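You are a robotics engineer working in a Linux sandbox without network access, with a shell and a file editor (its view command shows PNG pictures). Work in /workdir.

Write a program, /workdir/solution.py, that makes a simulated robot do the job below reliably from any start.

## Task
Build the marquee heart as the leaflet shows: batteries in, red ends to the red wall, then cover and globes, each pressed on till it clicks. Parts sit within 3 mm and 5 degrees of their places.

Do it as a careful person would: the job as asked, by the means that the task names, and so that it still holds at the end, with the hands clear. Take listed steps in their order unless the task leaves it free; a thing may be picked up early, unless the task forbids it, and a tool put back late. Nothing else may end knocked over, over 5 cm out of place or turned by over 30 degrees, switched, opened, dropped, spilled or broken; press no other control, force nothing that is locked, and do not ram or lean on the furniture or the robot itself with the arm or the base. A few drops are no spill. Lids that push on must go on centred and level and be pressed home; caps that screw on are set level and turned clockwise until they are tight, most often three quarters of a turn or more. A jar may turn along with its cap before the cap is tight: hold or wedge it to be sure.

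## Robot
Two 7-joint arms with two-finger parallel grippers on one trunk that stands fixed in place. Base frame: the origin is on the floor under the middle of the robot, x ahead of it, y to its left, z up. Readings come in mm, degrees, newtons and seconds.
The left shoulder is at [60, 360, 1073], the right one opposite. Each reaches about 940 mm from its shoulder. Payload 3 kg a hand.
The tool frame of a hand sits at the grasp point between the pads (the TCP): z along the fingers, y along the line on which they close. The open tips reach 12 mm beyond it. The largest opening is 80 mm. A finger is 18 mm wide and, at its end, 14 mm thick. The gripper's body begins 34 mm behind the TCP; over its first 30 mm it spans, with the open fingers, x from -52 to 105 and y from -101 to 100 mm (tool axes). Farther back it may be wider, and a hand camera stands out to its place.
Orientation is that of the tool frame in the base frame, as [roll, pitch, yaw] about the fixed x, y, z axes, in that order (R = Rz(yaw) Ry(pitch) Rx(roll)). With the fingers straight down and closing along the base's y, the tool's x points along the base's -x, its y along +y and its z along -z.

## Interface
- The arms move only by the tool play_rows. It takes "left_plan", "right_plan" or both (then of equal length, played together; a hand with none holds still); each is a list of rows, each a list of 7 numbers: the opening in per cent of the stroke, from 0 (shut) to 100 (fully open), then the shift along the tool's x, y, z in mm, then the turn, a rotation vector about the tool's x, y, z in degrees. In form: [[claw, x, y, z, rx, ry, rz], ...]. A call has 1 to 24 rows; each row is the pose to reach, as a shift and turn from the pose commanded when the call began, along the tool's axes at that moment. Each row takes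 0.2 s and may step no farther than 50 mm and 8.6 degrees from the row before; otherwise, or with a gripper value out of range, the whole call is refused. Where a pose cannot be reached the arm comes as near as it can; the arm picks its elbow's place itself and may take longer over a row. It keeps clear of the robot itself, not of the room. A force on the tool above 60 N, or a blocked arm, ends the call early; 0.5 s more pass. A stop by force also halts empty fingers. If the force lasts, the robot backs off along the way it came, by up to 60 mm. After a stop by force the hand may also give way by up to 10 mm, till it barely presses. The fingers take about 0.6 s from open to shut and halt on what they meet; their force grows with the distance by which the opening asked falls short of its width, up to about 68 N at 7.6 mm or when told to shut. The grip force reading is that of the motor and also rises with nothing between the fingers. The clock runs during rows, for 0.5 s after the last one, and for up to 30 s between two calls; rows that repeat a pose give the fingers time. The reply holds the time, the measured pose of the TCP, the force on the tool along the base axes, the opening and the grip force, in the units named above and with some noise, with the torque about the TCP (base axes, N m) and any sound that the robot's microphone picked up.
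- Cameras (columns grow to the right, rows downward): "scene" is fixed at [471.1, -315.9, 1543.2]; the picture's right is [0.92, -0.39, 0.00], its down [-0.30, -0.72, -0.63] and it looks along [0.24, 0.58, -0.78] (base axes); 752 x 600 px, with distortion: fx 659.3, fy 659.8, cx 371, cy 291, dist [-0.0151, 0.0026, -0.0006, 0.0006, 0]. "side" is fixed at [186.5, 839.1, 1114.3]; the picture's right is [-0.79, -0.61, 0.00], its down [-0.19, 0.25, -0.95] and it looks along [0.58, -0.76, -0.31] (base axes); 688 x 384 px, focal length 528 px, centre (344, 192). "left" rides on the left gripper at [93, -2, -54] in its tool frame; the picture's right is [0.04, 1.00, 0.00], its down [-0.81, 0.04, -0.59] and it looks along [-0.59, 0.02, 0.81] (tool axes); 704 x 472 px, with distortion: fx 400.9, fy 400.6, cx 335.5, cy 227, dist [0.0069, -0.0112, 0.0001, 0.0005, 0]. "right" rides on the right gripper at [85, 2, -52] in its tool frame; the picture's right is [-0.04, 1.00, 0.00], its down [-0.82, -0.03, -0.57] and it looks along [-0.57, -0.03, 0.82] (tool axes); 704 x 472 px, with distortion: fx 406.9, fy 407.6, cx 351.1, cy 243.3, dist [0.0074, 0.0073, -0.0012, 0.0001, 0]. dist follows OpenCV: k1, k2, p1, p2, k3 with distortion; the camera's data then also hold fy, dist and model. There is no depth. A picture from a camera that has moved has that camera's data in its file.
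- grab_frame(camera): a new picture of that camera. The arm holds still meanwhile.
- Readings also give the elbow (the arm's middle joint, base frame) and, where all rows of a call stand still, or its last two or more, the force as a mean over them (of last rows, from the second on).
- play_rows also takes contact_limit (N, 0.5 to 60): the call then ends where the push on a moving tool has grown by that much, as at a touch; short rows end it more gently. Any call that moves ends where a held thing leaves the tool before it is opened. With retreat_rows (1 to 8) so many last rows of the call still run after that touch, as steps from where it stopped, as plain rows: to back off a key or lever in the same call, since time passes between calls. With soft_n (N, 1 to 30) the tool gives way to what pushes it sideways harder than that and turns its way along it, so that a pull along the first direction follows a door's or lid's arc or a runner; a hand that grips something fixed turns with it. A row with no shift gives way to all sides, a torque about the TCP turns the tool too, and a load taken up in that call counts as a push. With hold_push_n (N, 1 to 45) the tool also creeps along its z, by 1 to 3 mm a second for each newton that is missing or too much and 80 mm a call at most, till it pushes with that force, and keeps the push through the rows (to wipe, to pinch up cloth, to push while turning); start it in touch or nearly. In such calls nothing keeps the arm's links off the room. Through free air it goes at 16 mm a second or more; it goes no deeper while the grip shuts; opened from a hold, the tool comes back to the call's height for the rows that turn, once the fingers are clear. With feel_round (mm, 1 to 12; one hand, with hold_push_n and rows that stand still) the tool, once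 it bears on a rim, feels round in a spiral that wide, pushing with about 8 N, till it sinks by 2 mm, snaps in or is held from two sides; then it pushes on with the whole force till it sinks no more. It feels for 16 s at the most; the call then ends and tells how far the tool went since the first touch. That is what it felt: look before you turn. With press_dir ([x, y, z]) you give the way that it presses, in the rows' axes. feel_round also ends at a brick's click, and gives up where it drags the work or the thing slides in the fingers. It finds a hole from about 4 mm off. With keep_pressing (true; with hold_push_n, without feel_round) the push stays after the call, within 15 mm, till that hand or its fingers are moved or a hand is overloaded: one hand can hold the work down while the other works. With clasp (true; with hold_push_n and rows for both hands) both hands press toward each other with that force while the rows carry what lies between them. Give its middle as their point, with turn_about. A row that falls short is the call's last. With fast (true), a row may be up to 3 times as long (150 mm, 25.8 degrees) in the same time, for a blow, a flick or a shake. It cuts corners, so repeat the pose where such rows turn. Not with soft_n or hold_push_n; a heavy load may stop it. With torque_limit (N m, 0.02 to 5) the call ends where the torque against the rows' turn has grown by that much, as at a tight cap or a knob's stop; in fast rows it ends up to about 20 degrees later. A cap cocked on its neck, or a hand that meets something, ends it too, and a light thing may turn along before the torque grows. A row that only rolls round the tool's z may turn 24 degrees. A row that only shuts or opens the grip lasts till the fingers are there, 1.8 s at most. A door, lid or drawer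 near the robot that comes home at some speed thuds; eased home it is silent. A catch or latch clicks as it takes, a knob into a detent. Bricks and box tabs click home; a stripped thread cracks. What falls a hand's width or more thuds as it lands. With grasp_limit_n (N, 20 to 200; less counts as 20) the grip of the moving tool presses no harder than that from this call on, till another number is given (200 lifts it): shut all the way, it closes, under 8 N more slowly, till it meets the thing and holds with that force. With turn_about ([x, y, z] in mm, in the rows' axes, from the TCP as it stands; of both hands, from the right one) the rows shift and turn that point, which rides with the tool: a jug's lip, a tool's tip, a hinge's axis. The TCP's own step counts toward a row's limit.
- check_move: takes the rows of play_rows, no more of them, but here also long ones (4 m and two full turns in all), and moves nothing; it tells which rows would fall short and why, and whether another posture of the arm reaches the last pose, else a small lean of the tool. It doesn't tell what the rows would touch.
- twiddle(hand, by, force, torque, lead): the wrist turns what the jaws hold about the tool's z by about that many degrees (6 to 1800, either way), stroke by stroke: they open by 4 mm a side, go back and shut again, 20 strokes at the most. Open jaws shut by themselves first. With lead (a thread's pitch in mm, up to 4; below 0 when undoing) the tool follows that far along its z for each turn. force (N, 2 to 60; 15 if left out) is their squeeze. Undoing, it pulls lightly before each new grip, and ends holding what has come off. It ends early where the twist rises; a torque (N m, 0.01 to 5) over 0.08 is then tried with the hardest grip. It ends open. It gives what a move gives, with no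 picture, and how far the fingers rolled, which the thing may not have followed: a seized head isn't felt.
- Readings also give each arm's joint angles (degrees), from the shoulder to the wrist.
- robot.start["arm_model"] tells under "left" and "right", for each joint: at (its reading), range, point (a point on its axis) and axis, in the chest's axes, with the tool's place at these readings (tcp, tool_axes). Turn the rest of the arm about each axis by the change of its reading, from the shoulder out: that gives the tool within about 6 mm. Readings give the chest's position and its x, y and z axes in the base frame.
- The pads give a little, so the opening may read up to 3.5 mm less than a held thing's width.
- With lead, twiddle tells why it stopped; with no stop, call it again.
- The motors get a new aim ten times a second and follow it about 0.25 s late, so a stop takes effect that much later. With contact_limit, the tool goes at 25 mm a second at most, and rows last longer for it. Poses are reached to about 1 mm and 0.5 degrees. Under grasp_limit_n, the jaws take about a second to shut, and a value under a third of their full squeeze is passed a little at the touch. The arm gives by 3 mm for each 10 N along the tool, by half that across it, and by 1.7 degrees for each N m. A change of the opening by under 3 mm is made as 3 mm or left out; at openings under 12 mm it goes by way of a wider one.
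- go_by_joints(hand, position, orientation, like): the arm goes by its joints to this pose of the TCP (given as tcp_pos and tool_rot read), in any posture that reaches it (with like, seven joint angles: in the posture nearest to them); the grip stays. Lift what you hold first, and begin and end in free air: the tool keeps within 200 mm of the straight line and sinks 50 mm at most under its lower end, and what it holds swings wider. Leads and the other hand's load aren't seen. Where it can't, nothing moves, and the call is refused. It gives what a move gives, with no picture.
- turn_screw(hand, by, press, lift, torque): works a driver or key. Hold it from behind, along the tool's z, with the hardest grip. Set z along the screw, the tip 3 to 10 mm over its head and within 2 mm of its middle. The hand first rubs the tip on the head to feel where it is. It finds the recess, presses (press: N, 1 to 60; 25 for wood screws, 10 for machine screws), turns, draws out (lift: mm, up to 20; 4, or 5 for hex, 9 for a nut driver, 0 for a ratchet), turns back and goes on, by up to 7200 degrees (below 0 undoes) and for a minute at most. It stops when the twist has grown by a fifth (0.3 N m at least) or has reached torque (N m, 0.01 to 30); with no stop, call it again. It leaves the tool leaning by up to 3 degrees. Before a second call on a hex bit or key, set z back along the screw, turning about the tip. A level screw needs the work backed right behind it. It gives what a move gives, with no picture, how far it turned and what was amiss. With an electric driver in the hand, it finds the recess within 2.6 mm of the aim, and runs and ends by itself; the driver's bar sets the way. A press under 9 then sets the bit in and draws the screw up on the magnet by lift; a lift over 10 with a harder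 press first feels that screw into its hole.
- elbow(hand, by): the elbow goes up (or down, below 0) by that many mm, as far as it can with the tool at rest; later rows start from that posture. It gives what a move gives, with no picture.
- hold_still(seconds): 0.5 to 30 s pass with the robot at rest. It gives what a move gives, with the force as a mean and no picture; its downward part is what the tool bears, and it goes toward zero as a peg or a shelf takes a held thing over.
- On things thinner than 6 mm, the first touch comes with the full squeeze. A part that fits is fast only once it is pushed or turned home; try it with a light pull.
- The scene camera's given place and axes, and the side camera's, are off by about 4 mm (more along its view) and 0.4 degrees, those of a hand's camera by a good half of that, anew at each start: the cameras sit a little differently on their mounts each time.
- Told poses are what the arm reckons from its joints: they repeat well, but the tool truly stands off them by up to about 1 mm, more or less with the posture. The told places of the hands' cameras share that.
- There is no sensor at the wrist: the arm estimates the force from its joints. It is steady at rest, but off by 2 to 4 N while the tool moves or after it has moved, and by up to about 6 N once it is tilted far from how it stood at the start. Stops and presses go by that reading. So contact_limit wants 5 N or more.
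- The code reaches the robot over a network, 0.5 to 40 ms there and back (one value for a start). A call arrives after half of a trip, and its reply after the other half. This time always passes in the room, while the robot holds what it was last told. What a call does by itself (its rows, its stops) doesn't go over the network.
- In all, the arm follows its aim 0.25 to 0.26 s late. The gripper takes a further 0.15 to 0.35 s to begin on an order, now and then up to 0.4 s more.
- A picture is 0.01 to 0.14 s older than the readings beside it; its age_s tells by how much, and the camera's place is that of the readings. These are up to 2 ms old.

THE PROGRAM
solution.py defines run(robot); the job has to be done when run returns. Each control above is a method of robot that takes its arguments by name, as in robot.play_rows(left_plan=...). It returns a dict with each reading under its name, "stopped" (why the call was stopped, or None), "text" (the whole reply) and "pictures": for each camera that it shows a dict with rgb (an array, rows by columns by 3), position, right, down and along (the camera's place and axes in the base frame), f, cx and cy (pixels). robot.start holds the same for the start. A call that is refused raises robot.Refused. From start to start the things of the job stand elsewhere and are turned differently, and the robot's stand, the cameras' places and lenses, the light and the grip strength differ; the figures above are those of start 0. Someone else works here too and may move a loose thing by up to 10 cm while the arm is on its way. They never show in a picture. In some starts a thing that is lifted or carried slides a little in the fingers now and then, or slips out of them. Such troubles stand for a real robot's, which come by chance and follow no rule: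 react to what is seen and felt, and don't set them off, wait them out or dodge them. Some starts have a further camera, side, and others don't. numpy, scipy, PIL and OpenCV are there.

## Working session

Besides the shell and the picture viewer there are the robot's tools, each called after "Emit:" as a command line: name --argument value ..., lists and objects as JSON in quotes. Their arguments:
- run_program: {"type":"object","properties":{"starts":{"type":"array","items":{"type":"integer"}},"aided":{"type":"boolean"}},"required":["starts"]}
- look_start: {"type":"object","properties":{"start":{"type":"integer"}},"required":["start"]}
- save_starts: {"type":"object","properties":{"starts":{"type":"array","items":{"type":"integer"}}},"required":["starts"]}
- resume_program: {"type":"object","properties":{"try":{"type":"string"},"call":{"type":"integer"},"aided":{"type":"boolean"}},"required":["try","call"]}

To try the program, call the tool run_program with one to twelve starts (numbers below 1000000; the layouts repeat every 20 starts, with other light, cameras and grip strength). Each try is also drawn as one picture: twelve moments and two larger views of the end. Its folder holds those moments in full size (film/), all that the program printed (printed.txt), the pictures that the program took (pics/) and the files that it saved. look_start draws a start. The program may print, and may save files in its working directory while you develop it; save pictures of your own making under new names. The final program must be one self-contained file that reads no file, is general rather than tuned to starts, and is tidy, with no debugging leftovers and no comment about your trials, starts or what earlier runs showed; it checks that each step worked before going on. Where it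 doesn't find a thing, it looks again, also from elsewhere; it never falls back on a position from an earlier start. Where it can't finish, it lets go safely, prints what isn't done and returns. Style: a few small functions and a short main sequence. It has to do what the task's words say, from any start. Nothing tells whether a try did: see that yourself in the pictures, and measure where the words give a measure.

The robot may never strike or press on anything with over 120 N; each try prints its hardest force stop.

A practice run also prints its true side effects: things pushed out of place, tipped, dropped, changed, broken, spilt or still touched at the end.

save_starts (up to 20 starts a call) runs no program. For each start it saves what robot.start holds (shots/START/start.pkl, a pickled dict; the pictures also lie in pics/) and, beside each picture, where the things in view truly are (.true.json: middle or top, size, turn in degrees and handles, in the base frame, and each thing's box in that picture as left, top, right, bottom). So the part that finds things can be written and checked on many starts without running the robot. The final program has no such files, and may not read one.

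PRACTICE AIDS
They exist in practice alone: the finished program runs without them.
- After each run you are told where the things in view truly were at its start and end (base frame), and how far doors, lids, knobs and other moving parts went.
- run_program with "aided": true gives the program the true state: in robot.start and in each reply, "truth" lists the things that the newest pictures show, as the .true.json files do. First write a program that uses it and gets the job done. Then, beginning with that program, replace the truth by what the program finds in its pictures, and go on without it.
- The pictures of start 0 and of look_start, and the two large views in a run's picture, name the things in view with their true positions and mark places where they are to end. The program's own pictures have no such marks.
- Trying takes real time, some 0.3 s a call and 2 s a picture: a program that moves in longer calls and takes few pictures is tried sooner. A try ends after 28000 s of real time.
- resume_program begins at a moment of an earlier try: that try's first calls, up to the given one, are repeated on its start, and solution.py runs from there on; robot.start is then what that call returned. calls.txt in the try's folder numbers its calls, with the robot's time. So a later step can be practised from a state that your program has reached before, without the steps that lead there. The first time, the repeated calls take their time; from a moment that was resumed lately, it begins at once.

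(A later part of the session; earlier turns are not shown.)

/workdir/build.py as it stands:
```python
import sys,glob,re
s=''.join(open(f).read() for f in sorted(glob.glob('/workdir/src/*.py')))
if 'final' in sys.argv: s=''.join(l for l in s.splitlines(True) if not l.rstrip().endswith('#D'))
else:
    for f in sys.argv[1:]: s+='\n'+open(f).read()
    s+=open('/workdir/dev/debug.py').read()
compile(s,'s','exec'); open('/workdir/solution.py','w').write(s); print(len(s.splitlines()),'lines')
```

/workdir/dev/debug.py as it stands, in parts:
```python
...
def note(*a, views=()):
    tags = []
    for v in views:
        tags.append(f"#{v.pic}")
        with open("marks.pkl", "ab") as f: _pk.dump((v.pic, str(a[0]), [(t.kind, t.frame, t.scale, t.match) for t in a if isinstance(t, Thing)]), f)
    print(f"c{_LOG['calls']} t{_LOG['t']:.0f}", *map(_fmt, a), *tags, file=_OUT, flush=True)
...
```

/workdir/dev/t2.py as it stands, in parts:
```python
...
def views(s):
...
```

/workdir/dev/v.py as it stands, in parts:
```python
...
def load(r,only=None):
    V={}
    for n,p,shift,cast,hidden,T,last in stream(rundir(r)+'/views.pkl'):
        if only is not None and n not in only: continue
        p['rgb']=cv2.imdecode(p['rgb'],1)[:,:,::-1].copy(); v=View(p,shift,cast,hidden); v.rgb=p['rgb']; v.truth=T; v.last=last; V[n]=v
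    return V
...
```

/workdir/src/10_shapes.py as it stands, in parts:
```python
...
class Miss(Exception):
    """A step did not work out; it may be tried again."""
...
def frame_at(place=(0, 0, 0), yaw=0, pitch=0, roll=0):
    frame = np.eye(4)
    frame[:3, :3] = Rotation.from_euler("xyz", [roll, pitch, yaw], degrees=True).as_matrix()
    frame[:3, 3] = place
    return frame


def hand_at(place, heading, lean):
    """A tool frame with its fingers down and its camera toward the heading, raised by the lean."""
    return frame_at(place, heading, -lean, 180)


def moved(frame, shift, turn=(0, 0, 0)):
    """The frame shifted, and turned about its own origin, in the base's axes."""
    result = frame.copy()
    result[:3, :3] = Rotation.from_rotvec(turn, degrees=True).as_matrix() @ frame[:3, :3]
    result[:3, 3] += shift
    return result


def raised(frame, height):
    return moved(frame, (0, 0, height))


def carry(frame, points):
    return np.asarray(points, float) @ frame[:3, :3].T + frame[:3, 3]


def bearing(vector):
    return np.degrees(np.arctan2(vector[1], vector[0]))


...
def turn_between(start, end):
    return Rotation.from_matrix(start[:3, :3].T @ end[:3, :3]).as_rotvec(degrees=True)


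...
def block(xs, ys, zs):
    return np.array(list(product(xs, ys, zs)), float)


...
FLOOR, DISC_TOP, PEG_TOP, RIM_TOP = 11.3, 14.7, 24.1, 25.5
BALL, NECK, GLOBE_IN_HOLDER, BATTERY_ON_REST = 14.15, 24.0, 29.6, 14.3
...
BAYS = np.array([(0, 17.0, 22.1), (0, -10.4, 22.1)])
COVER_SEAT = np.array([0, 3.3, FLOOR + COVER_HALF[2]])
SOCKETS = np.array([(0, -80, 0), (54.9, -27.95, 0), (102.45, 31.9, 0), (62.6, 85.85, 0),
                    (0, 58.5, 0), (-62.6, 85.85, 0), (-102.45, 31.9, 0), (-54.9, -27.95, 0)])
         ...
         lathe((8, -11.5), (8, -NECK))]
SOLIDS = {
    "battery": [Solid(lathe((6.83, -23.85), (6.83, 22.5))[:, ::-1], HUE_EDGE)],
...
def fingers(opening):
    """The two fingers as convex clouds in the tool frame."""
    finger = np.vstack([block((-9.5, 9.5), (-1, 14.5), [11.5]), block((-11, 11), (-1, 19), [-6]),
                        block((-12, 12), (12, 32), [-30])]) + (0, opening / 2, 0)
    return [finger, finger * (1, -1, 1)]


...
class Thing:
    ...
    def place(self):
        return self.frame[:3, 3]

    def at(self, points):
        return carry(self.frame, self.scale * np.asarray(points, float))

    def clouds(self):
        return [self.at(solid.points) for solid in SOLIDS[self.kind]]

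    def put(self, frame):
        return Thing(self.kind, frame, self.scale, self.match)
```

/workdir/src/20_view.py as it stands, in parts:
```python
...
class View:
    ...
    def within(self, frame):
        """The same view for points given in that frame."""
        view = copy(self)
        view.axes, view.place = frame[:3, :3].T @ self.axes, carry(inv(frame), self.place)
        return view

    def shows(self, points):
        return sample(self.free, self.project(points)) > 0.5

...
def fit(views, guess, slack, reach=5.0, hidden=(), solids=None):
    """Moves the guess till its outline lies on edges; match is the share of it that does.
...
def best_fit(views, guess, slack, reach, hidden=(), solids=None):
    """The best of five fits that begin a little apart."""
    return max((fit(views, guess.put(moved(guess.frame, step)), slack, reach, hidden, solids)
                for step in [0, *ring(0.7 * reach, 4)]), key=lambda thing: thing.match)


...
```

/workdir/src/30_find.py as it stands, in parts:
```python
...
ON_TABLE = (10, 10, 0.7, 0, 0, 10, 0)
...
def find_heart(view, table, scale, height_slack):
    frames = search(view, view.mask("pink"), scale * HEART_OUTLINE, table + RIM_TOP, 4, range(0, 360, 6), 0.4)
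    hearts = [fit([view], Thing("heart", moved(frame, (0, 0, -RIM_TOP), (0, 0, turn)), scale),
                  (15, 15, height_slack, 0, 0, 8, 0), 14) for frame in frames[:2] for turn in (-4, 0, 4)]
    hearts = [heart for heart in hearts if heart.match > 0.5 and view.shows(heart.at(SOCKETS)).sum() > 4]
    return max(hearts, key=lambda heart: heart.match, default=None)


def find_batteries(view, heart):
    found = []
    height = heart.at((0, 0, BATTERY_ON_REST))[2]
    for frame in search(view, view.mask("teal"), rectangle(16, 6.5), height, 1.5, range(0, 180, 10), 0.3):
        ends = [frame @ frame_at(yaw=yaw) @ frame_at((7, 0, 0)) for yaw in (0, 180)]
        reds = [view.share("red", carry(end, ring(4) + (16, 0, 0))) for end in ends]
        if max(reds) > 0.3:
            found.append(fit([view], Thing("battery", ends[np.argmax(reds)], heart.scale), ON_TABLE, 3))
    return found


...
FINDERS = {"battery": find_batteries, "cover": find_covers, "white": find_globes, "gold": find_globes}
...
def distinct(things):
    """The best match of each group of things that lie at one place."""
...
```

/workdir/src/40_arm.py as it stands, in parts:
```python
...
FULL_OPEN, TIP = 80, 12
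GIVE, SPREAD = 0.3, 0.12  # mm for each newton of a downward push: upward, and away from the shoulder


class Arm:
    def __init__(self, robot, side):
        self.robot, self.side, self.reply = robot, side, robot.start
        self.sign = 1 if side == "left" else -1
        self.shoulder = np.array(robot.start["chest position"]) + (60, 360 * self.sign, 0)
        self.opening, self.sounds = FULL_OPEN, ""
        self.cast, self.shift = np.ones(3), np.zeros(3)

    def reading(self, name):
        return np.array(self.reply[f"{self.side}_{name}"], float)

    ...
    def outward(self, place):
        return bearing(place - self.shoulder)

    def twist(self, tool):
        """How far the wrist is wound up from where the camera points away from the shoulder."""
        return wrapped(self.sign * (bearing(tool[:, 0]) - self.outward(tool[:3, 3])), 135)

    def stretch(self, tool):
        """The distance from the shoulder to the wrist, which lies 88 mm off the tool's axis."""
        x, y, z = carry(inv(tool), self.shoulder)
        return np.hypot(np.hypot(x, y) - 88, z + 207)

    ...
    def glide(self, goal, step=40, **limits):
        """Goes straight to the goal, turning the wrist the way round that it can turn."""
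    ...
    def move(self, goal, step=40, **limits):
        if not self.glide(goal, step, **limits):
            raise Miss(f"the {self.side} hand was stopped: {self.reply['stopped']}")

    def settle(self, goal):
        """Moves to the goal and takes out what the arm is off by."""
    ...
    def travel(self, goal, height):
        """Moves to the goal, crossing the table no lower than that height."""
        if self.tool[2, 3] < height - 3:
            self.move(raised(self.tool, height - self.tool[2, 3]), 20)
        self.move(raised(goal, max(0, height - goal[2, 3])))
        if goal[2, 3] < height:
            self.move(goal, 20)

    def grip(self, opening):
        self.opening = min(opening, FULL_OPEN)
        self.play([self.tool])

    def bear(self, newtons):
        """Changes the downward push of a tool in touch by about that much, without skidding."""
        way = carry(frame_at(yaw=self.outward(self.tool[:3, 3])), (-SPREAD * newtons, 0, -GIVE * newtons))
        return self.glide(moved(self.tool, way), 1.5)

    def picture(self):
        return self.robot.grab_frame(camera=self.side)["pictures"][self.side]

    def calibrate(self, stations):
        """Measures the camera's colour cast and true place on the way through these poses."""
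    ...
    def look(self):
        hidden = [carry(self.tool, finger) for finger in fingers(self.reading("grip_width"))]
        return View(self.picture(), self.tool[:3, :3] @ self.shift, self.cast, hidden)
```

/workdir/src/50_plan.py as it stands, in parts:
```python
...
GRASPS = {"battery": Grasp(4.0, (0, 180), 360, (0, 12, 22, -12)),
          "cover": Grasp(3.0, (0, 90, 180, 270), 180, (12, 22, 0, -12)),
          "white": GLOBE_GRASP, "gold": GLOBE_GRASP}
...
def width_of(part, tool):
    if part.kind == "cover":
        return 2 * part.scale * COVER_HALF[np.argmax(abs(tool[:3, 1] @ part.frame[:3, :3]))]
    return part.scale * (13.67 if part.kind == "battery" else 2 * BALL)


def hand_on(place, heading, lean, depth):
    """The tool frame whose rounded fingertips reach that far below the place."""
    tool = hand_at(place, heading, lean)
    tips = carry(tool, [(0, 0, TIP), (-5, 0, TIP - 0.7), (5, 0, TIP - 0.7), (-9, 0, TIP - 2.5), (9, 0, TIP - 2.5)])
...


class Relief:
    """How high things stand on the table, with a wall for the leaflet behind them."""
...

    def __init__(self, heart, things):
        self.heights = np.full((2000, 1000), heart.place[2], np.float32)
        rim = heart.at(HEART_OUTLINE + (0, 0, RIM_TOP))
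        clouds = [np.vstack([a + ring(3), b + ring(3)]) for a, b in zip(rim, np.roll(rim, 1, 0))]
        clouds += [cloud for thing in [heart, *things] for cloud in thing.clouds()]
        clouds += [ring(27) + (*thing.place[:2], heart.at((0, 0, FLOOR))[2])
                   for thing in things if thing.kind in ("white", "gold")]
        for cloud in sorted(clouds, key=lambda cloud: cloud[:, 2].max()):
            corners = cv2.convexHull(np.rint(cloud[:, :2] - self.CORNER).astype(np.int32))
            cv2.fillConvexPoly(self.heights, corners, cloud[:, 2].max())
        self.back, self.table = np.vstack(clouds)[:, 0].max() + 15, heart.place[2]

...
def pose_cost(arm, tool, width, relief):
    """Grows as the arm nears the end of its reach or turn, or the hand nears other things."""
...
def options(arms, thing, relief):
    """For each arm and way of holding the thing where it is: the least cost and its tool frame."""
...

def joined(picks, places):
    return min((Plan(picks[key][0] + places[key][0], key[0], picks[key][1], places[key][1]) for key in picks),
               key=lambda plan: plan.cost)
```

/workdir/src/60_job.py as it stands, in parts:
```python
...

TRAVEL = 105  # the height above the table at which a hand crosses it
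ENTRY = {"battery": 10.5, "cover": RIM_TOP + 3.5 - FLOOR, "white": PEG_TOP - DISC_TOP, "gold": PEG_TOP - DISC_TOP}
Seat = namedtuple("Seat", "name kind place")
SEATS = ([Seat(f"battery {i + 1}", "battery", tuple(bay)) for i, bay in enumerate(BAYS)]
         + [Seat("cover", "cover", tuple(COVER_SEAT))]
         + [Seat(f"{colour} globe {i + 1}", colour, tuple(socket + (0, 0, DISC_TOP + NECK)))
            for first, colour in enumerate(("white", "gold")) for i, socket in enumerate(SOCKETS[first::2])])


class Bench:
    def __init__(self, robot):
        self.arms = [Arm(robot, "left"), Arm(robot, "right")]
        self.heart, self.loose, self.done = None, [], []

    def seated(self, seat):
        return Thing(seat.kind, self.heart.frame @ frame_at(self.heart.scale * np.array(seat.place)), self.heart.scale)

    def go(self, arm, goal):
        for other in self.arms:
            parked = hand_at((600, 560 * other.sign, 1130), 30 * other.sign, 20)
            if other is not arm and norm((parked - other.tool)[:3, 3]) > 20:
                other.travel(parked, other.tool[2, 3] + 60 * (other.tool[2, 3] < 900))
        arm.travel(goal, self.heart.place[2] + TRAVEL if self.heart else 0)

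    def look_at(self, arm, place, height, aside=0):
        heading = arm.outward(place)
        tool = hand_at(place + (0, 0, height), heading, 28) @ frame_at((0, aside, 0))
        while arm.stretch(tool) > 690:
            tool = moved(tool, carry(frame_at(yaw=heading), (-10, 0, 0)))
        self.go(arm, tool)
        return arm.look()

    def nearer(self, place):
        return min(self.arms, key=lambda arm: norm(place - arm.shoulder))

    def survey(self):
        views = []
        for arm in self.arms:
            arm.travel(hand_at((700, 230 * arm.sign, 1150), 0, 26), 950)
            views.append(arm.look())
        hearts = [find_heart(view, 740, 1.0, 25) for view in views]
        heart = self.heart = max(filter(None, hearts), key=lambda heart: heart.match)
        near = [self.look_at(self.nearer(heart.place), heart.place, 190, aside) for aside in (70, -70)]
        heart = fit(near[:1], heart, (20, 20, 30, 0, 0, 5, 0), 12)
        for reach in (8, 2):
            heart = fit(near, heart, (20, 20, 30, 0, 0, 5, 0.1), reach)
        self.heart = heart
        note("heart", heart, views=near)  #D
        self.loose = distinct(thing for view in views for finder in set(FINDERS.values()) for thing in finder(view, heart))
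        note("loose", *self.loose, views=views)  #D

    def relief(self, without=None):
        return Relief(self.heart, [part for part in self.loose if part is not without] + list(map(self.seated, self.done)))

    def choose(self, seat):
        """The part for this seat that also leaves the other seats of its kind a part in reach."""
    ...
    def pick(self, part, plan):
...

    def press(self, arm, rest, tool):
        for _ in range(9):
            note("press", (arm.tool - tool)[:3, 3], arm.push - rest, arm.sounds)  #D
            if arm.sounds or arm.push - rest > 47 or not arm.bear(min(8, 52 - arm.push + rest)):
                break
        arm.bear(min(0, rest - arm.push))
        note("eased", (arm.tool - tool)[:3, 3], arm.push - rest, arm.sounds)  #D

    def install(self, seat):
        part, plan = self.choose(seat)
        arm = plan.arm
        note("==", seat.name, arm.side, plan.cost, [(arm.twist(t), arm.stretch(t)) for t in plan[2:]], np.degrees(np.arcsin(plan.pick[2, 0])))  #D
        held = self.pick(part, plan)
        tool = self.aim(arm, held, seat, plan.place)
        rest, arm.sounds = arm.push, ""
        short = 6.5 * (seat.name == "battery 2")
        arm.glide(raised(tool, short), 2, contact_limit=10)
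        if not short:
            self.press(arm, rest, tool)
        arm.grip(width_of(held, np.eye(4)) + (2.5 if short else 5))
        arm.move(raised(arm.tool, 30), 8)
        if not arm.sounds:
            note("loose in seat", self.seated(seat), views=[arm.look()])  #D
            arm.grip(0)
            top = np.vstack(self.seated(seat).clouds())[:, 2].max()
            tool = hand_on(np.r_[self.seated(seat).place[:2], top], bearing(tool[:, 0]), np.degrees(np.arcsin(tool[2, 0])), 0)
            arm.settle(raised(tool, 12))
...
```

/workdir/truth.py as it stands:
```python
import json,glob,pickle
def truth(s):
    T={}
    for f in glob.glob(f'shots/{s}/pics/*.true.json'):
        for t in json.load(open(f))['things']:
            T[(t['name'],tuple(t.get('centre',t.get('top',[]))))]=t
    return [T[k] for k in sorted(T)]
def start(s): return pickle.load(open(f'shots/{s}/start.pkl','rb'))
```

```bash
cd /workdir && cat > ed.py <<'E'
import glob
def rep(a,b,n=1):
    hits=[f for f in sorted(glob.glob('/workdir/src/*.py')) if a in open(f).read()]
    total=sum(open(f).read().count(a) for f in hits)
    assert total==n,(total,a)
    for f in hits: s=open(f).read(); open(f,'w').write(s.replace(a,b))
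def between(a,b,new):
    """replace from the start of a up to (not including) b"""
    f,=[f for f in sorted(glob.glob('/workdir/src/*.py')) if a in open(f).read()]
    s=open(f).read(); assert s.count(a)==1,a; i=s.index(a); j=s.index(b,i+len(a)) if b else len(s)
    open(f,'w').write(s[:i]+new+s[j:])
E
python3 - <<'E'
from ed import *
rep('''GIVE, SPREAD = 0.3, 0.12  # mm for each newton of a downward push: upward, and away from the shoulder
''','')
between('    def bear(','    def picture(','''    def bear(self, newtons, sink=0):
        """Adds that much to the downward push, allowing for how the joints and the wrist give."""
        tool, axes = self.tool, frame_at(yaw=self.outward(self.tool[:3, 3]))[:3, :3]
        lever = norm((tool[:3, 3] - self.shoulder)[:2]) / 1000
        give = axes @ (0.21, 0, 0.7 * lever ** 2) + tool[:3, :3] @ ((0.15, 0.15, 0.3) * tool[2, :3])
        return self.glide(moved(tool, -newtons * give - (0, 0, sink), 0.055 * lever * newtons * axes[:, 1]), 2.5)

    def press(self, rest, most):
        """Pushes down harder step by step till something clicks, then eases off."""
        height = self.tool[2, 3]
        for _ in range(12):
            note("press", self.tool[:3, 3], self.reading("wrist_force"), self.push - rest, self.sounds)  #D
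            missing, sunk, height = most - self.push + rest, height - self.tool[2, 3], self.tool[2, 3]
            if self.sounds or missing < 2 or not self.bear(min(missing, 7), sunk):
                break
        self.bear(min(0, rest - self.push))
        note("eased", self.tool[:3, 3], self.reading("wrist_force"), self.push - rest, self.sounds)  #D

''')
between('    def press(self, arm','    def install(','')
rep("self.press(arm, rest, tool)","note('goal', tool[:3, 3]); arm.press(rest, 50)",2)
rep('''            found.append(fit([view], Thing("battery", ends[np.argmax(reds)], heart.scale), ON_TABLE, 3))''','''            found.append(best_fit([view], Thing("battery", raised(ends[np.argmax(reds)], -4), heart.scale), ON_TABLE, 4))''')
rep("height = heart.at((0, 0, BATTERY_ON_REST))[2]","height = heart.at((0, 0, BATTERY_ON_REST))[2] + 4")
rep('''            self.heart = heart
            goal, now''','''            self.heart, held = heart, seen
            goal, now''')
rep('''            views.append(arm.look())
        hearts =''','''            views.append(arm.look())
            arm.travel(hand_at((560, 400 * arm.sign, 1130), 0, 26), 950)
            views.append(arm.look())
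        hearts =''')
rep("list(map(self.seated, self.done))",'[self.seated(seat) for seat in self.done if seat.kind != "battery"]')
rep('''[block((-9.5, 9.5), (-1, 14.5), [11.5]), block((-11, 11), (-1, 19), [-6]),
                        block((-12, 12), (12, 32), [-30])]) + (0, opening / 2, 0)''','''[block((-5, 5), (0, 14), [12]), block((-9.3, 9.3), (0, 14.5), [9.5]),
                        block((-10.5, 10.5), (0, 19), [-6]), block((-12, 12), (12, 32), [-30])]) + (0, opening / 2, 0)''')
E
python3 build.py
```

```text
841 lines
```

Emit:
run_program --starts '[4]' --aided true

```text
start 4: the program ran to its end; ended at 274 s after 236 calls; force stops 0; side effects: none; picture: runs/007_start4/film.png
truly, at the start (base frame, mm): battery middle [618.0, 28.0, 745.0], turned -137.0 degrees; battery middle [645.0, -1.0, 745.0], turned -137.0 degrees; battery cover middle [485.0, -454.0, 741.0], turned 81.0 degrees; white globe middle [748.0, 53.0, 755.0], turned -92.0 degrees; white globe middle [760.0, -4.0, 755.0], turned -25.0 degrees; white globe middle [806.0, 65.0, 755.0], turned -39.0 degrees; white globe middle [817.0, 7.0, 755.0], turned -91.0 degrees; gold globe middle [632.0, -410.0, 755.0], turned 20.0 degrees; gold globe middle [634.0, -468.0, 755.0], turned 17.0 degrees; gold globe middle [691.0, -408.0, 755.0], turned -31.0 degrees; gold globe middle [693.0, -466.0, 755.0], turned -35.0 degrees; battery rest middle [631.0, 14.0, 738.0], turned -137.0 degrees; globe holder middle [662.0, -438.0, 736.0], turned -88.0 degrees; marquee heart middle [668.0, -207.0, 743.0], turned -55.0 degrees; globe holder middle [783.0, 30.0, 736.0], turned -79.0 degrees
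truly, at the end (base frame, mm): battery middle [681.0, -195.0, 752.0], turned -55.0 degrees; battery middle [659.0, -211.0, 752.0], turned -54.0 degrees; battery cover middle [670.0, -203.0, 753.0], turned 125.0 degrees; white globe middle [715.0, -172.0, 765.0], turned -87.0 degrees; white globe middle [760.0, -4.0, 755.0], turned -25.0 degrees; white globe middle [602.0, -251.0, 765.0], turned -82.0 degrees; white globe middle [752.0, -271.0, 765.0], turned -116.0 degrees; gold globe middle [632.0, -410.0, 755.0], turned 20.0 degrees; gold globe middle [634.0, -468.0, 755.0], turned 17.0 degrees; gold globe middle [691.0, -408.0, 755.0], turned -31.0 degrees; gold globe middle [693.0, -466.0, 755.0], turned -35.0 degrees; marquee heart middle [667.0, -206.0, 743.0], turned -55.0 degrees; battery rest middle [631.0, 13.0, 738.0], turned -137.0 degrees; globe holder middle [783.0, 30.0, 736.0], turned -79.0 degrees; globe holder middle [662.0, -438.0, 736.0], turned -88.0 degrees; leaflet middle [992.0, -328.0, 863.0], turned -120.0 degrees
truly, parts that move: pink mailer front wall turns from 90 (shut) to 0 (open) degrees: 0 at the start, 0 to 0 on the way, 0 at the end; pink mailer right front ear turns from 90 (shut) to 0 (open) degrees: -0 at the start, -0 to -0 on the way, -0 at the end; pink mailer left front ear turns from 90 (shut) to 0 (open) degrees: -0 at the start, -0 to -0 on the way, -0 at the end; pink mailer left inner wall turns from 90 (shut) to 0 (open) degrees: -0 at the start, -0 to -0 on the way, -0 at the end; pink mailer left wall top turns from 90 (shut) to 0 (open) degrees: -0 at the start, -0 to -0 on the way, -0 at the end; pink mailer left outer wall turns from 90 (shut) to 0 (open) degrees: -0 at the start, -0 to -0 on the way, -0 at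 the end; pink mailer right inner wall turns from 90 (shut) to 0 (open) degrees: 0 at the start, 0 to 0 on the way, 0 at the end
```

```bash
cd /workdir && cat $(ls -d runs/*_start4 | tail -1)/notes.txt | grep -v "loose b" | cut -c1-200 
```

```text
c8 t14 shift left [-1.8 0.41 1.39] [0.12 0.27 0.50] [0.98 1.00 0.95]
c14 t22 shift right [-0.45 0.87 1.30] [0.34 0.32 0.21] [1.05 1.00 0.94]
c27 t35 heart heart[667.4 -207.2 729.5] y-54.3 m0.96 s0.999 err[-0.59 -0.16 -0.80] #11 #12
c27 t35 loose white[749.4 53.7 760.3] y-0.0 m1.00 err[1.41 0.67 0.36] white[806.8 65.4 761.0] y0.0 m1.00 err[0.83 0.38 1.04] battery[619.6 27.3 743.7] y-137.1 m1.00 err[1.6 -0.65 -1.26] gold[692.6 -46
c27 t35 == battery 1 right 2.3 [[171.8 603.5] [69.0 564.3]] 0.00
c31 t49 near battery[617.8 27.5 743.0] y-136.5 m0.98 err[-0.19 -0.54 -2.0] 1.9 #13
c33 t51 pick battery[618.0 27.5 743.0] y-136.5 m0.95 err[-0.05 -0.52 -2.0] 13.6 #13 #14
c39 t57 width 12.2 13.7
c44 t64 held [0.73 -0.13 6.8] [0.52 -0.13 -0.92] [0.00 0.04 0.08] 1.00
c44 t64 heart heart[667.7 -207.2 729.4] y-54.3 m0.92 s0.999 err[-0.30 -0.20 -0.88] [0.29 -0.04 -0.08] battery[682.2 -197.8 797.4] y-53.9 m1.00 err[-0.76 0.17 -0.64] #15
c46 t65 held [1.17 0.02 7.0] [0.44 0.14 0.12] [-0.00 0.59 0.08] 0.98
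c46 t65 heart heart[667.9 -207.2 729.0] y-54.3 m0.88 s0.999 err[-0.10 -0.17 -1.24] [0.20 0.04 -0.36] battery[681.8 -197.5 770.1] y-54.4 m0.98 err[-0.21 -0.51 -0.87] #16
c50 t69 goal [681.0 -196.3 758.1]
c50 t69 press [681.6 -196.3 763.4] [0.10 -1.00 0.90] -0.20 
c51 t70 press [680.8 -196.1 763.3] [-0.70 -0.10 9.8] 8.7 
c52 t71 press [680.1 -196.5 761.3] [1.8 -1.6 7.7] 6.6 
c53 t72 press [679.7 -196.6 758.3] [0.10 -2.0 16.9] 15.8 snap
c54 t74 eased [679.5 -196.7 758.3] [-1.10 -2.4 1.8] 0.70 snap
c59 t78 after heart[666.6 -207.4 729.0] y-54.3 m0.86 s0.999 err[0.57 0.58 -1.24] battery[680.4 -197.4 751.1] y-54.3 m0.87 err[-0.56 -0.43 -0.89] [0.06 0.07 0.00] #17
c59 t78 == battery 2 right 2.3 [[167.7 610.4] [68.1 538.5]] 0.00
c63 t83 near battery[645.2 -1.7 742.6] y-136.6 m0.99 err[0.18 -0.72 -2.4] 2.0 #18
c65 t84 pick battery[645.3 -1.7 743.0] y-136.5 m0.94 err[0.29 -0.65 -2.0] 14.0 #18 #19
c70 t89 width 12.2 13.7
c75 t96 held [0.11 -0.09 8.6] [0.16 -0.09 -0.19] [-0.01 0.63 -0.08] 0.98
c75 t96 heart heart[666.2 -207.3 729.1] y-54.3 m0.92 s0.999 err[0.23 0.66 -1.20] [-0.34 0.08 0.04] battery[658.6 -213.8 795.7] y-54.3 m0.98 err[-0.44 0.17 -1.32] #20
c77 t97 held [1.39 -0.02 8.1] [1.28 0.07 -0.53] [-0.01 0.75 0.06] 1.00
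c77 t97 heart heart[666.5 -207.5 729.0] y-54.3 m0.84 s0.999 err[0.51 0.50 -1.25] [0.28 -0.16 -0.05] battery[658.6 -214.2 769.0] y-54.2 m1.00 err[-0.36 -1.23 0.02] #21
c84 t103 loose in seat battery[658.1 -213.6 751.1] y-54.3 m0.00 err[-1.9 -1.6 -7.9] #22
c87 t107 goal [658.1 -213.6 769.9]
c87 t107 press [658.7 -213.1 775.8] [0.20 0.00 3.2] 2.3 
c88 t108 press [657.8 -214.0 775.3] [-1.8 -2.4 8.2] 7.3 
c89 t108 press [657.4 -213.8 773.8] [-1.7 0.50 13.7] 12.8 
c90 t110 press [656.2 -214.7 770.3] [1.8 -1.6 19.0] 18.1 snap
c91 t111 eased [657.4 -214.2 771.3] [-1.30 -1.40 0.90] 0.00 snap
c95 t115 after heart[667.5 -205.9 729.0] y-54.6 m0.97 s0.999 err[0.54 0.15 -1.25] battery[659.3 -211.9 751.1] y-54.6 m0.90 err[0.32 -0.91 -0.90] [0.25 -0.04 0.00] #23
c95 t115 == cover right 1.40 [[86.6 365.9] [69.1 539.7]] 12.0
c99 t119 near cover[484.8 -453.9 739.5] y80.8 m0.98 err[-0.23 0.11 -1.49] 2.6 #24
c101 t121 pick cover[484.8 -453.9 740.0] y80.9 m0.94 err[-0.24 0.07 -0.96] 11.0 #24 #25
c109 t130 width 54.4 54.9
c114 t135 held [1.21 -0.32 7.7] [1.00 -0.32 -1.8] [0.10 -3.9 0.12] 0.91
c114 t135 heart heart[667.4 -205.9 729.3] y-54.5 m0.93 s0.999 err[0.42 0.12 -0.95] [-0.13 -0.02 0.30] cover[671.0 -204.8 798.2] y125.4 m0.91 up[0.29 -0.50 10.0] err[-0.01 0.18 0.19] #26
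c116 t136 held [-0.11 -0.04 9.1] [-1.32 0.28 1.37] [-0.14 2.7 -0.14] 0.91
c116 t136 heart heart[667.1 -205.7 729.0] y-54.5 m0.86 s0.999 err[0.12 0.30 -1.23] [-0.30 0.17 -0.28] cover[669.5 -203.7 774.7] y125.4 m0.91 err[-0.53 0.29 -1.34] #27
c118 t140 goal [668.7 -202.4 760.3]
c118 t140 press [668.8 -201.5 762.0] [-2.4 0.50 5.7] 2.9 
c119 t141 press [669.0 -201.7 761.8] [-2.5 -0.20 11.4] 8.6 
c120 t142 press [668.6 -202.0 761.7] [-0.70 0.70 18.3] 15.5 
c121 t143 press [668.3 -202.2 761.6] [-1.10 -0.10 26.1] 23.3 
c122 t144 press [668.2 -202.3 761.6] [-1.5 -0.80 33.6] 30.8 
c123 t145 press [668.1 -202.1 760.2] [-1.9 -1.00 38.4] 35.6 snap
c124 t147 eased [668.7 -202.5 760.4] [-2.1 -0.60 2.9] 0.10 snap
c129 t151 after heart[667.3 -206.6 729.0] y-54.7 m0.95 s0.999 err[0.33 0.42 -1.23] cover[670.0 -204.3 751.4] y-54.7 m0.99 err[-1.00 -0.27 -1.6] [-0.02 0.40 -0.00] #28
c129 t151 == white globe 1 left 0.27 [[21.6 658.9] [8.9 668.7]] 24.0
c133 t161 near white[806.7 64.5 761.9] y0.0 m1.00 err[0.72 -0.47 2.0] 1.29 #29
c135 t163 pick white[806.5 64.6 761.2] y0.0 m0.96 err[0.49 -0.38 1.29] 32.2 #29 #30
c144 t172 width 26.2 28.3
c149 t177 held [-0.12 -0.11 6.5] [-1.01 -0.11 1.10] [0.08 -0.22 0.04] 0.97
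c149 t177 heart heart[668.2 -206.0 730.1] y-54.7 m0.93 s0.999 err[1.18 0.97 -0.15] [0.85 0.55 1.08] white[603.4 -253.0 811.9] y-39.8 m0.97 err[0.43 -0.02 -0.01] #31
c151 t178 held [-0.13 0.10 6.7] [-0.01 0.21 0.18] [0.17 -0.06 0.09] 0.88
c151 t178 heart heart[668.4 -206.1 730.3] y-54.7 m0.88 s0.999 err[1.42 0.87 0.04] [0.23 -0.10 0.19] white[602.2 -252.2 785.5] y-39.8 m0.88 err[0.26 -0.23 -0.47] #32
c155 t182 goal [601.2 -250.6 775.1]
c155 t182 press [601.1 -250.8 776.8] [-1.7 0.00 5.1] 4.9 
c156 t184 press [601.1 -250.9 776.8] [-1.20 0.40 12.0] 11.8 
c157 t185 press [601.1 -250.9 776.7] [-1.20 0.40 18.7] 18.5 
c158 t186 press [601.2 -251.0 776.6] [-0.80 -0.50 26.2] 26.0 
c159 t187 press [601.3 -250.8 776.4] [-0.70 -0.30 32.7] 32.5 
c160 t188 press [602.4 -250.3 775.2] [-0.60 2.0 38.2] 38.0 
c161 t189 press [601.6 -250.8 771.5] [0.70 -0.20 40.4] 40.2 snap
c162 t192 eased [601.0 -250.3 771.5] [-1.20 -1.00 2.0] 1.8 snap
c167 t197 after heart[667.7 -206.4 730.3] y-54.7 m0.94 s0.999 err[0.74 0.63 0.04] white[602.1 -252.3 769.0] y-54.7 m0.95 err[0.05 -0.25 -0.95] [-0.42 0.32 0.00] #33
c167 t197 == white globe 2 right 1.33 [[10.9 679.7] [17.1 543.9]] 30.0
c172 t210 near white[816.8 6.7 760.4] y-0.0 m1.00 err[-0.20 -0.33 0.43] 2.4 #34
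c174 t212 pick white[816.9 6.9 759.8] y-0.0 m1.00 err[-0.14 -0.12 -0.09] 29.6 #34 #35
c181 t219 width 25.8 28.3
c186 t224 held [0.15 -0.26 6.3] [0.29 -0.26 0.64] [-0.04 -0.13 -0.03] 0.96
c186 t224 heart heart[666.2 -206.8 729.0] y-54.8 m0.96 s0.999 err[-0.82 0.24 -1.29] [-1.6 -0.38 -1.33] white[753.8 -271.6 814.3] y-24.7 m0.96 err[-0.20 0.42 0.42] #36
c188 t225 held [-0.02 0.10 5.9] [-0.17 0.36 -0.35] [0.01 -4.2 -0.00] 0.96
c188 t225 heart heart[666.1 -206.6 728.9] y-54.9 m0.94 s0.999 err[-0.87 0.42 -1.36] [-0.05 0.18 -0.08] white[750.6 -271.5 782.5] y-24.8 m0.96 up[0.73 -0.15 10.0] err[-0.76 -0.43 0.54] #37
c192 t229 goal [748.1 -271.5 772.7]
c192 t229 press [748.6 -271.8 776.1] [-1.10 -1.10 6.4] 5.1 
c193 t230 press [748.5 -271.7 776.0] [-1.5 -1.10 13.8] 12.5 
c194 t231 press [748.5 -271.8 775.9] [-0.50 -1.5 20.2] 18.9 
c195 t232 press [748.3 -271.6 775.9] [-0.30 -2.8 26.2] 24.9 
c196 t233 press [748.2 -271.5 775.8] [-0.90 0.80 31.1] 29.8 
c197 t234 press [748.1 -272.5 773.1] [1.8 -2.2 38.9] 37.6 snap
c198 t237 eased [748.9 -271.3 773.0] [-1.00 1.10 0.80] -0.50 snap
c203 t241 after heart[666.7 -206.1 728.9] y-54.9 m0.96 s0.999 err[-0.34 -0.10 -1.36] white[751.4 -271.5 767.6] y-54.9 m0.99 err[-0.59 -0.47 -2.4] [-0.26 0.01 0.00] #38
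c203 t241 == white globe 3 right 0.26 [[16.0 658.1] [-4.2 534.9]] 24.0
c205 t244 near white[748.5 52.9 760.4] y0.0 m1.00 err[0.50 -0.11 0.45] 1.20 #39
c207 t245 pick white[748.3 52.9 759.8] y0.0 m1.00 err[0.33 -0.13 -0.10] 30.9 #39 #40
c216 t253 width 26.2 28.3
c221 t258 held [-0.39 -0.14 5.6] [-0.59 -0.14 0.41] [-0.12 -0.06 -0.05] 0.99
c221 t258 heart heart[667.2 -206.0 729.4] y-54.8 m0.89 s0.999 err[0.15 -0.03 -0.88] [0.50 0.07 0.48] white[714.0 -173.3 812.4] y5.1 m0.99 err[-0.04 0.68 0.47] #41
c223 t259 held [-0.97 -0.29 5.8] [-0.57 -0.15 0.16] [-0.13 -0.22 -0.06] 1.00
c223 t259 heart heart[667.0 -206.0 729.1] y-54.8 m0.94 s0.999 err[-0.03 0.03 -1.16] [-0.19 0.05 -0.28] white[715.0 -172.3 783.9] y5.1 m1.00 err[-0.00 0.67 0.00] #42
c225 t262 goal [713.5 -173.1 773.5]
c225 t262 press [713.8 -171.8 776.4] [-2.4 -1.20 7.8] 6.2 
c226 t263 press [713.5 -172.0 776.3] [0.30 -0.30 14.5] 12.9 
c227 t264 press [713.5 -171.9 776.3] [-0.50 -0.50 19.9] 18.3 
c228 t265 press [713.3 -172.0 776.2] [0.80 -0.30 25.5] 23.9 
c229 t266 press [713.5 -172.3 775.9] [1.8 -1.10 31.6] 30.0 
c230 t267 press [713.6 -172.9 774.5] [-0.10 -2.0 36.5] 34.9 snap
c231 t269 eased [714.0 -172.6 774.4] [-0.30 0.10 5.4] 3.8 snap
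c236 t274 after heart[666.7 -205.2 729.1] y-54.8 m0.84 s0.999 err[-0.27 0.79 -1.16] white[713.7 -171.5 767.8] y-54.8 m0.93 err[-1.26 0.46 -2.2] [-0.76 -0.06 0.00] #43
c236 t274 end cpu 14.6
```

```bash
cd /workdir && cat > dev/t7.py <<'E'
import sys,glob,pickle,time; sys.path.insert(0,'.')
exec(''.join(open(f).read() for f in sorted(glob.glob('src/*.py'))))
from truth import truth,start
def note(*a,**k): pass
class R: pass
def bench(s):
    T=truth(s)+truth(s+20)
    if s<10: T+=[t for l in pickle.load(open(f'runs/005_start4{s}/log.pkl','rb')) for t in l['truth']]
    H=[t for t in T if t['name']=='marquee heart'][0]; sc=H['size'][0]/265
    r=R(); r.start=start(s); b=Bench(r); b.heart=Thing('heart',frame_at(np.array(H['centre'])-[0,0,12.75*sc],H['yaw']),sc)
    K={'battery cover':('cover',11.08),'white globe':('white',30),'gold globe':('gold',30),'battery':('battery',14.3)}
    b.loose=distinct(Thing(K[t['name']][0],frame_at((*t['centre'][:2],b.heart.place[2]+sc*K[t['name']][1]),t['yaw']*('globe' not in t['name'])),sc,1) for t in T if t['name'] in K)
    return b,T
if __name__=='__main__':
  for s in range(20):
    b,T=bench(s); out=[]; t0=time.time()
    for seat in SEATS:
        part,p=b.choose(seat); b.loose.remove(part); b.done.append(seat)
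        o=f'{p.arm.side[0]}{p.cost:.0f}'
        if p.cost>12: o+=f"({seat.name[0]}{seat.name[-1]} l{np.degrees(np.arcsin(p.pick[2,0])):.0f} "+' '.join(f'{p.arm.twist(t):.0f}/{p.arm.stretch(t):.0f}' for t in (p.pick,p.place))+')'
        out.append(o)
    L=[t for t in T if t['name']=='leaflet' and abs(t['centre'][1]-b.heart.place[1])<330]
    print(s,*out,'| leaf',[(int(t['centre'][0]-b.heart.place[0]),int(t['centre'][1]-b.heart.place[1]),int(t['yaw'])) for t in L[:1]])
E
python3 dev/t7.py
```

```text
0 l3 l3 l1 r0 l0 l1 l0 l2 l0 l0 r2 | leaf [(301, -10, -96)]
1 l2 l2 l0 r0 l0 l1 r0 l0 l0 l0 l0 | leaf [(336, 7, -81)]
2 r3 r3 r1 l3 r0 r3 r0 r0 r0 r0 r0 | leaf [(281, 15, -108)]
3 l2 l2 r1 r0 l0 l0 r0 r1 l0 l0 r0 | leaf [(332, 14, -87)]
4 r2 r2 r1 l0 r1 r0 l0 r1 r0 r0 r0 | leaf [(324, -121, -120)]
5 r2 r2 r1 l0 l0 r1 r2 l0 r0 r0 l1 | leaf [(315, -25, -93)]
6 l16(b1 l22 102/545 285/699) l5 r1 r0 r0 l0 l0 r0 r0 l2 l0 | leaf [(250, -37, -99)]
7 l2 l1 l1 r0 r0 l24(w3 l30 -6/706 14/649) l0 r0 l1 l2 l0 | leaf [(278, -27, -80)]
8 l4 l4 l1 r0 r0 l0 l0 r0 l0 l0 l1 | leaf [(370, -51, -83)]
9 l2 l2 r2 r0 r0 l0 l0 r0 r0 l0 l0 | leaf [(326, 54, -65)]
10 r17(b1 l12 146/542 300/679) r13(b2 l0 -31/484 121/674) l2 r0 r0 r0 l0 l0 r0 l5 l0 | leaf []
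11 l5 l2 r0 l0 r0 l0 l7 r0 r0 l0 r0 | leaf []
12 r4 r4 l1 l0 r0 l0 l36791(w4 l30 12/665 12/595) r0 r0 r1 l0 | leaf []
13 l12 l6 r1 l0 r0 r0 l0 r0 r0 l1 l0 | leaf []
14 l3 l3 r1 l0 r0 r0 l0 r1 r1 l0 l0 | leaf []
15 l1 l1 l1 r0 r0 l1 l0 r0 r0 l0 l0 | leaf []
16 l2 l2 r1 l0 r0 l0 l0 l0 r0 r0 r0 | leaf []
17 r5 r4 r5 l0 r0 r0 r6 r0 r0 r3 l4 | leaf []
18 r2 r3 r1 l2 r0 r1 r0 r2 r0 r0 r0 | leaf []
19 r7 r6 r2 l0 r0 r2 l2682(w4 l30 18/684 -1/729) l0 r0 r2910(g3 l30 14/577 -1/730) l1 | leaf []
```

```bash
cd /workdir && python3 - <<'E'
from ed import *
rep("def __init__(self, heart, things):\n        self.heights","def __init__(self, heart, things, without=None):\n        self.heights")
rep('''        clouds += [cloud for thing in [heart, *things] for cloud in thing.clouds()]''','''        clouds += [cloud for thing in [heart, *things] if thing is not without for cloud in thing.clouds()]''')
rep('''SOLIDS = {''','''GLOBES = ("white", "gold")
SOLIDS = {''')
rep('''if thing.kind in ("white", "gold")]''','''if thing.kind in GLOBES]''')
between('TRAVEL = 105',None,'''TRAVEL = 105  # the height above the table at which a hand crosses it
HARDEST_PUSH = 52
STATIONS = [(700, 230, 1150), (540, 400, 1130), (720, 480, 1080), (740, 60, 1060), (560, 120, 1060)]
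ENTRY = {"battery": 10.5, "cover": RIM_TOP + 3.5 - FLOOR, "white": PEG_TOP - DISC_TOP, "gold": PEG_TOP - DISC_TOP}
Seat = namedtuple("Seat", "name kind place")
SEATS = ([Seat(f"battery {i + 1}", "battery", tuple(bay)) for i, bay in enumerate(BAYS)]
         + [Seat("cover", "cover", tuple(COVER_SEAT))]
         + [Seat(f"{colour} globe {i + 1}", colour, tuple(socket + (0, 0, DISC_TOP + NECK)))
            for first, colour in enumerate(GLOBES) for i, socket in enumerate(SOCKETS[first::2])])


class Bench:
    def __init__(self, robot):
        self.arms = [Arm(robot, "left"), Arm(robot, "right")]
        self.heart, self.loose, self.done = None, [], []

    def seated(self, seat):
        return Thing(seat.kind, self.heart.frame @ frame_at(self.heart.scale * np.array(seat.place)), self.heart.scale)

    def park(self, arm):
        parked = hand_at((560, 560 * arm.sign, 1130), 30 * arm.sign, 20)
        if norm((parked - arm.tool)[:3, 3]) > 20:
            arm.travel(parked, 880)

    def go(self, arm, goal):
        self.park(next(other for other in self.arms if other is not arm))
        arm.travel(goal, self.heart.place[2] + TRAVEL if self.heart else 0)

    def look_at(self, arm, place, height, aside=0):
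        heading = arm.outward(place)
        tool = hand_at(place + (0, 0, height), heading, 28) @ frame_at((0, aside, 0))
        while arm.stretch(tool) > 690:
            tool = moved(tool, carry(frame_at(yaw=heading), (-10, 0, 0)))
        self.go(arm, tool)
        return arm.look()

    def nearer(self, place):
        return min(self.arms, key=lambda arm: norm(place - arm.shoulder))

    def measure_heart(self, heart):
        """Gets the kit's size and the table's height from two closer views."""
        views = [self.look_at(self.nearer(heart.place), heart.place, 180, aside) for aside in (80, -80)]
        heart = best_fit(views[:1], heart, (20, 20, 30, 0, 0, 5, 0), 12)
        for reach in (8, 2):
            heart = fit(views, heart, (20, 20, 30, 0, 0, 5, 0.1), reach)
        note("measured", heart, views=views)  #D
        return heart if heart.match > 0.6 else None

    def lacking(self, kind):
        needed = sum(seat.kind == kind and seat not in self.done for seat in SEATS)
        return needed - sum(part.kind == kind for part in self.loose)

    def spot(self, view, kinds):
        """Brings the list of loose parts up to date with what this view shows."""
        finders = {FINDERS[kind] for kind in kinds}
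        found = [thing for finder in finders for thing in finder(view, self.heart)
                 if not any(seat.kind == thing.kind and norm(thing.place - self.seated(seat).place) < 20 for seat in self.done)]
        self.loose = distinct(self.loose + found)

    def survey(self):
        """Looks from one station after another till the heart and all loose parts are found."""
        heart, views, self.loose = None, [], []
        for (x, y, z), arm in product(STATIONS, self.arms):
            station = hand_at((x, y * arm.sign, z), 0, 26)
            self.go(arm, station)
            views.append(arm.look())
            if not heart and self.heart:
                heart = find_heart(views[-1], self.heart.place[2], self.heart.scale, 0)
            elif not heart:
                heart = find_heart(views[-1], 740, 1.0, 25)
                heart = heart and self.measure_heart(heart)
            self.heart = heart or self.heart
            while heart and views:
                last = views[-1]  #D
                self.spot(views.pop(), [kind for kind in FINDERS if self.lacking(kind) > 0])
                note("survey", *self.loose, views=[last])  #D
            if heart and all(self.lacking(kind) <= 0 for kind in FINDERS):
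                return
        if not heart:
            raise Miss("the heart is not to be seen")

    def relief(self, without=None):
        return Relief(self.heart, self.loose + [self.seated(seat) for seat in self.done if seat.kind != "battery"], without)

    def choose(self, seat):
        """The part for this seat that also leaves the other seats of its kind a part in reach."""
        seats = [seat] + [other for other in SEATS if other.kind == seat.kind and other not in [seat, *self.done]]
        parts = [part for part in self.loose if part.kind == seat.kind][:len(seats)]
        if not parts:
            raise Miss("no such part is to be seen")
        relief = self.relief()
        places = [options(self.arms, self.seated(seat), relief) for seat in seats]
        plans = {part: [joined(picks, place) for place in places]
                 for part in parts for picks in [options(self.arms, part, self.relief(part))]}
        order = min(permutations(parts), key=lambda order: sum(plans[part][i].cost for i, part in enumerate(order)))
        return order[0], plans[order[0]][0]

    def close_look(self, part, plan):
        """Looks at the part twice on the way down to it and tells where it truly is."""
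        arm, held = plan.arm, inv(plan.pick) @ part.frame
        arm.opening = FULL_OPEN
        self.go(arm, raised(plan.pick, 75))
        views = [arm.look()]
        found = [thing for thing in distinct(FINDERS[part.kind](views[0], self.heart))
                 if thing.kind == part.kind and norm(thing.place - part.place) < 15]
        note("near", *found, views=views)  #D
        if not found:
            raise Miss("the part is no longer there")
        part = part.put(lined_up(part, found[0].frame))
        arm.move(raised(part.frame @ inv(held), 28), 20)
        views.append(arm.look())
        part = fit(views, part, (5, 5, 3, 0, 0, 5 * (part.kind not in GLOBES), 0), 2, solids=SOLIDS[part.kind][:1])
        note("pick", part, (part.place[2] - self.heart.place[2]) / part.scale, views=views)  #D
        if part.match < 0.6 or norm(turn_between(part.frame @ inv(held), plan.pick)) > 12:
            raise Miss("the part has moved")
        return part, part.frame @ inv(held)

    def pick(self, part, plan):
        arm = plan.arm
        self.loose.remove(part)
        part, tool = self.close_look(part, plan)
        width = width_of(part, tool)
        arm.grip(width + 8)
        arm.move(tool, 5, contact_limit=12)
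        arm.settle(tool)
        held = inv(arm.tool) @ part.frame
        held[1, 3] = 0
        arm.grip(0)
        note("width", arm.reading("grip_width"), width)  #D
        if not -5 < arm.reading("grip_width") - width < 2:
            arm.grip(width + 8)
            raise Miss("the jaws did not close on the part")
        arm.held = part.put(held)
        arm.move(raised(arm.tool, 20), 7)

    def track_heart(self, view, hidden):
        heart = best_fit([view], self.heart, (8, 8, 1, 0, 0, 4, 0), 5,
                         hidden + [cloud for seat in self.done for cloud in self.seated(seat).clouds()])
        note("heart", heart, heart.place - self.heart.place, views=[view])  #D
        if heart.match < 0.6:
            raise Miss("the heart has moved")
        self.heart = heart

    def aim(self, arm, seat):
        """Brings the held part over its seat, looking at both; gives the tool's frame at the seat."""
        tool = placing(arm, self.seated(seat), self.relief())
        self.go(arm, raised(tool, 45))
        for height in (ENTRY[seat.kind] + 7, ENTRY[seat.kind] + 3):
            view = arm.look()
            held = best_fit([view.within(arm.tool)], arm.held, (3, 0.5, 3, 0.3, 0.1, 0.3, 0), 4)
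            free = best_fit([view.within(arm.tool)], held, (3, 0.5, 3, 0.3, 8, 0.3, 0), 3)  #D
            note("held", held.place, held.place - arm.held.place, held.put(arm.tool @ held.frame), "free", (held.frame[:3, :3] @ turn_between(held.frame, free.frame))[1], free.match, arm.reading("grip_width"), views=[view])  #D
            if held.match < 0.5:
                raise Miss("the part does not show in the hand")
            arm.held = held
            self.track_heart(view, held.put(arm.tool @ held.frame).clouds())
            tool = lined_up(held.put(tool @ held.frame), self.seated(seat).frame) @ inv(held.frame)
            arm.settle(raised(tool, height))
        return tool

    def insert(self, arm, seat):
        tool = self.aim(arm, seat)
        rest, arm.sounds = arm.push, ""
        short = 6.5 * (seat.name == "battery 2")
        note("goal", tool[:3, 3])  #D
        arm.glide(raised(tool, short), 2, contact_limit=10)
        if not short:
            arm.press(rest, HARDEST_PUSH, tool[2, 3] - 2.5)
        arm.grip(width_of(arm.held, np.eye(4)) + (2.5 if short else 5))
        arm.held = None
        arm.move(raised(arm.tool, 30), 8)
        if not arm.sounds:
            arm.grip(0)
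            top = np.vstack(self.seated(seat).clouds())[:, 2].max()
            tool = hand_on(np.r_[self.seated(seat).place[:2], top], bearing(tool[:, 0]), np.degrees(np.arcsin(tool[2, 0])), 0)
            note("goal", tool[:3, 3])  #D
            arm.settle(raised(tool, 12))
            arm.glide(tool, 2, contact_limit=10)
            arm.press(rest, HARDEST_PUSH, tool[2, 3] - 4)
            arm.move(raised(arm.tool, 25), 8)
        arm.opening = FULL_OPEN
        arm.move(raised(arm.tool, 30), 8)
        view = arm.look()
        self.track_heart(view, self.seated(seat).clouds())
        seen = fit([view], self.seated(seat), (5, 5, 0, 0, 0, 0, 0), 3)
        note("after", arm.sounds, seen, seen.place - self.seated(seat).place, views=[view])  #D

    def install(self, seat):
        for _ in range(3):
            try:
                if not any(arm.held for arm in self.arms):
                    part, plan = self.choose(seat)
                    note("==", seat.name, plan.arm.side, plan.cost, [(plan.arm.twist(t), plan.arm.stretch(t)) for t in plan[2:]], np.degrees(np.arcsin(plan.pick[2, 0])))  #D
                    assert plan.cost < 1000  #D
                    self.pick(part, plan)
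                self.insert(next(arm for arm in self.arms if arm.held), seat)
                return self.done.append(seat)
            except Miss as miss:
                note("MISS", miss)  #D
                for arm in self.arms:
                    if arm.held and ("le" in str(arm.reply["stopped"]) or arm.reading("grip_width") < 8):
                        arm.held = None
                        arm.grip(80)  #D
                        arm.move(raised(arm.tool, 60))  #D
                        note("dropped", views=[arm.look()])  #D
                        self.survey()  #D
                        raise  #D
                self.survey()
        raise Miss(f"{seat.name} did not go in")


def run(robot):
    bench = Bench(robot)
    for arm in bench.arms:
        arm.move(hand_at((560, 330 * arm.sign, 1120), 180, 0))
    for arm in bench.arms:
        arm.calibrate([hand_at((x, y * arm.sign, 1130), heading * arm.sign, lean)
                       for x, y, heading, lean in ((620, 330, 130, 0), (660, 400, 80, 15), (560, 560, 30, 20))])
    bench.survey()
    for seat in SEATS:
        bench.install(seat)
    for arm in bench.arms:
        bench.park(arm)
''')
rep('''def joined(''','''def lined_up(part, goal):
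    """The part's frame shifted to the goal's place and turned to its nearest like heading."""
    period = 1e-6 if part.kind in GLOBES else GRASPS[part.kind].period
    turn = (bearing(goal[:, 0]) - bearing(part.frame[:, 0]) + period / 2) % period - period / 2
    return moved(part.frame, goal[:3, 3] - part.place, (0, 0, turn))


def placing(arm, seated, relief):
    """The best tool frame that brings the held part to its seat."""
    tools = [seated.frame @ frame_at(yaw=turn) @ inv(arm.held.frame) for turn in range(0, 360, GRASPS[seated.kind].period)]
    return min(tools, key=lambda tool: pose_cost(arm, tool, width_of(seated, tool), relief))


def joined(''')
rep('''self.opening, self.sounds = FULL_OPEN, ""''','''self.opening, self.sounds, self.held = FULL_OPEN, "", None''')
rep("def press(self, rest, most):","def press(self, rest, most, lowest):")
rep("if self.sounds or missing < 2 or","if self.sounds or missing < 2 or height < lowest or")
rep('''            note("press", self.tool[:3, 3], self.reading("wrist_force"), self.push - rest, self.sounds)  #D
''','''            log.append(f"{self.tool[2, 3] - lowest - 2.5:.1f}/{self.push - rest:.0f}")  #D
''')
rep('''        height = self.tool[2, 3]
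''','''        height = self.tool[2, 3]
        log, first = [], self.tool[:2, 3]  #D
''')
rep('''note("eased", self.tool[:3, 3], self.reading("wrist_force"), self.push - rest, self.sounds)''','''note("press", *log, self.sounds or "NOCLICK", "eased", self.push - rest, self.tool[:2, 3] - first)''')
E
python3 build.py; python3 dev/t7.py | sed -n '13p'
```

```text
925 lines
12 r4 r4 l1 l0 r0 l0 l0 r0 r0 r1 l0 | leaf []
```

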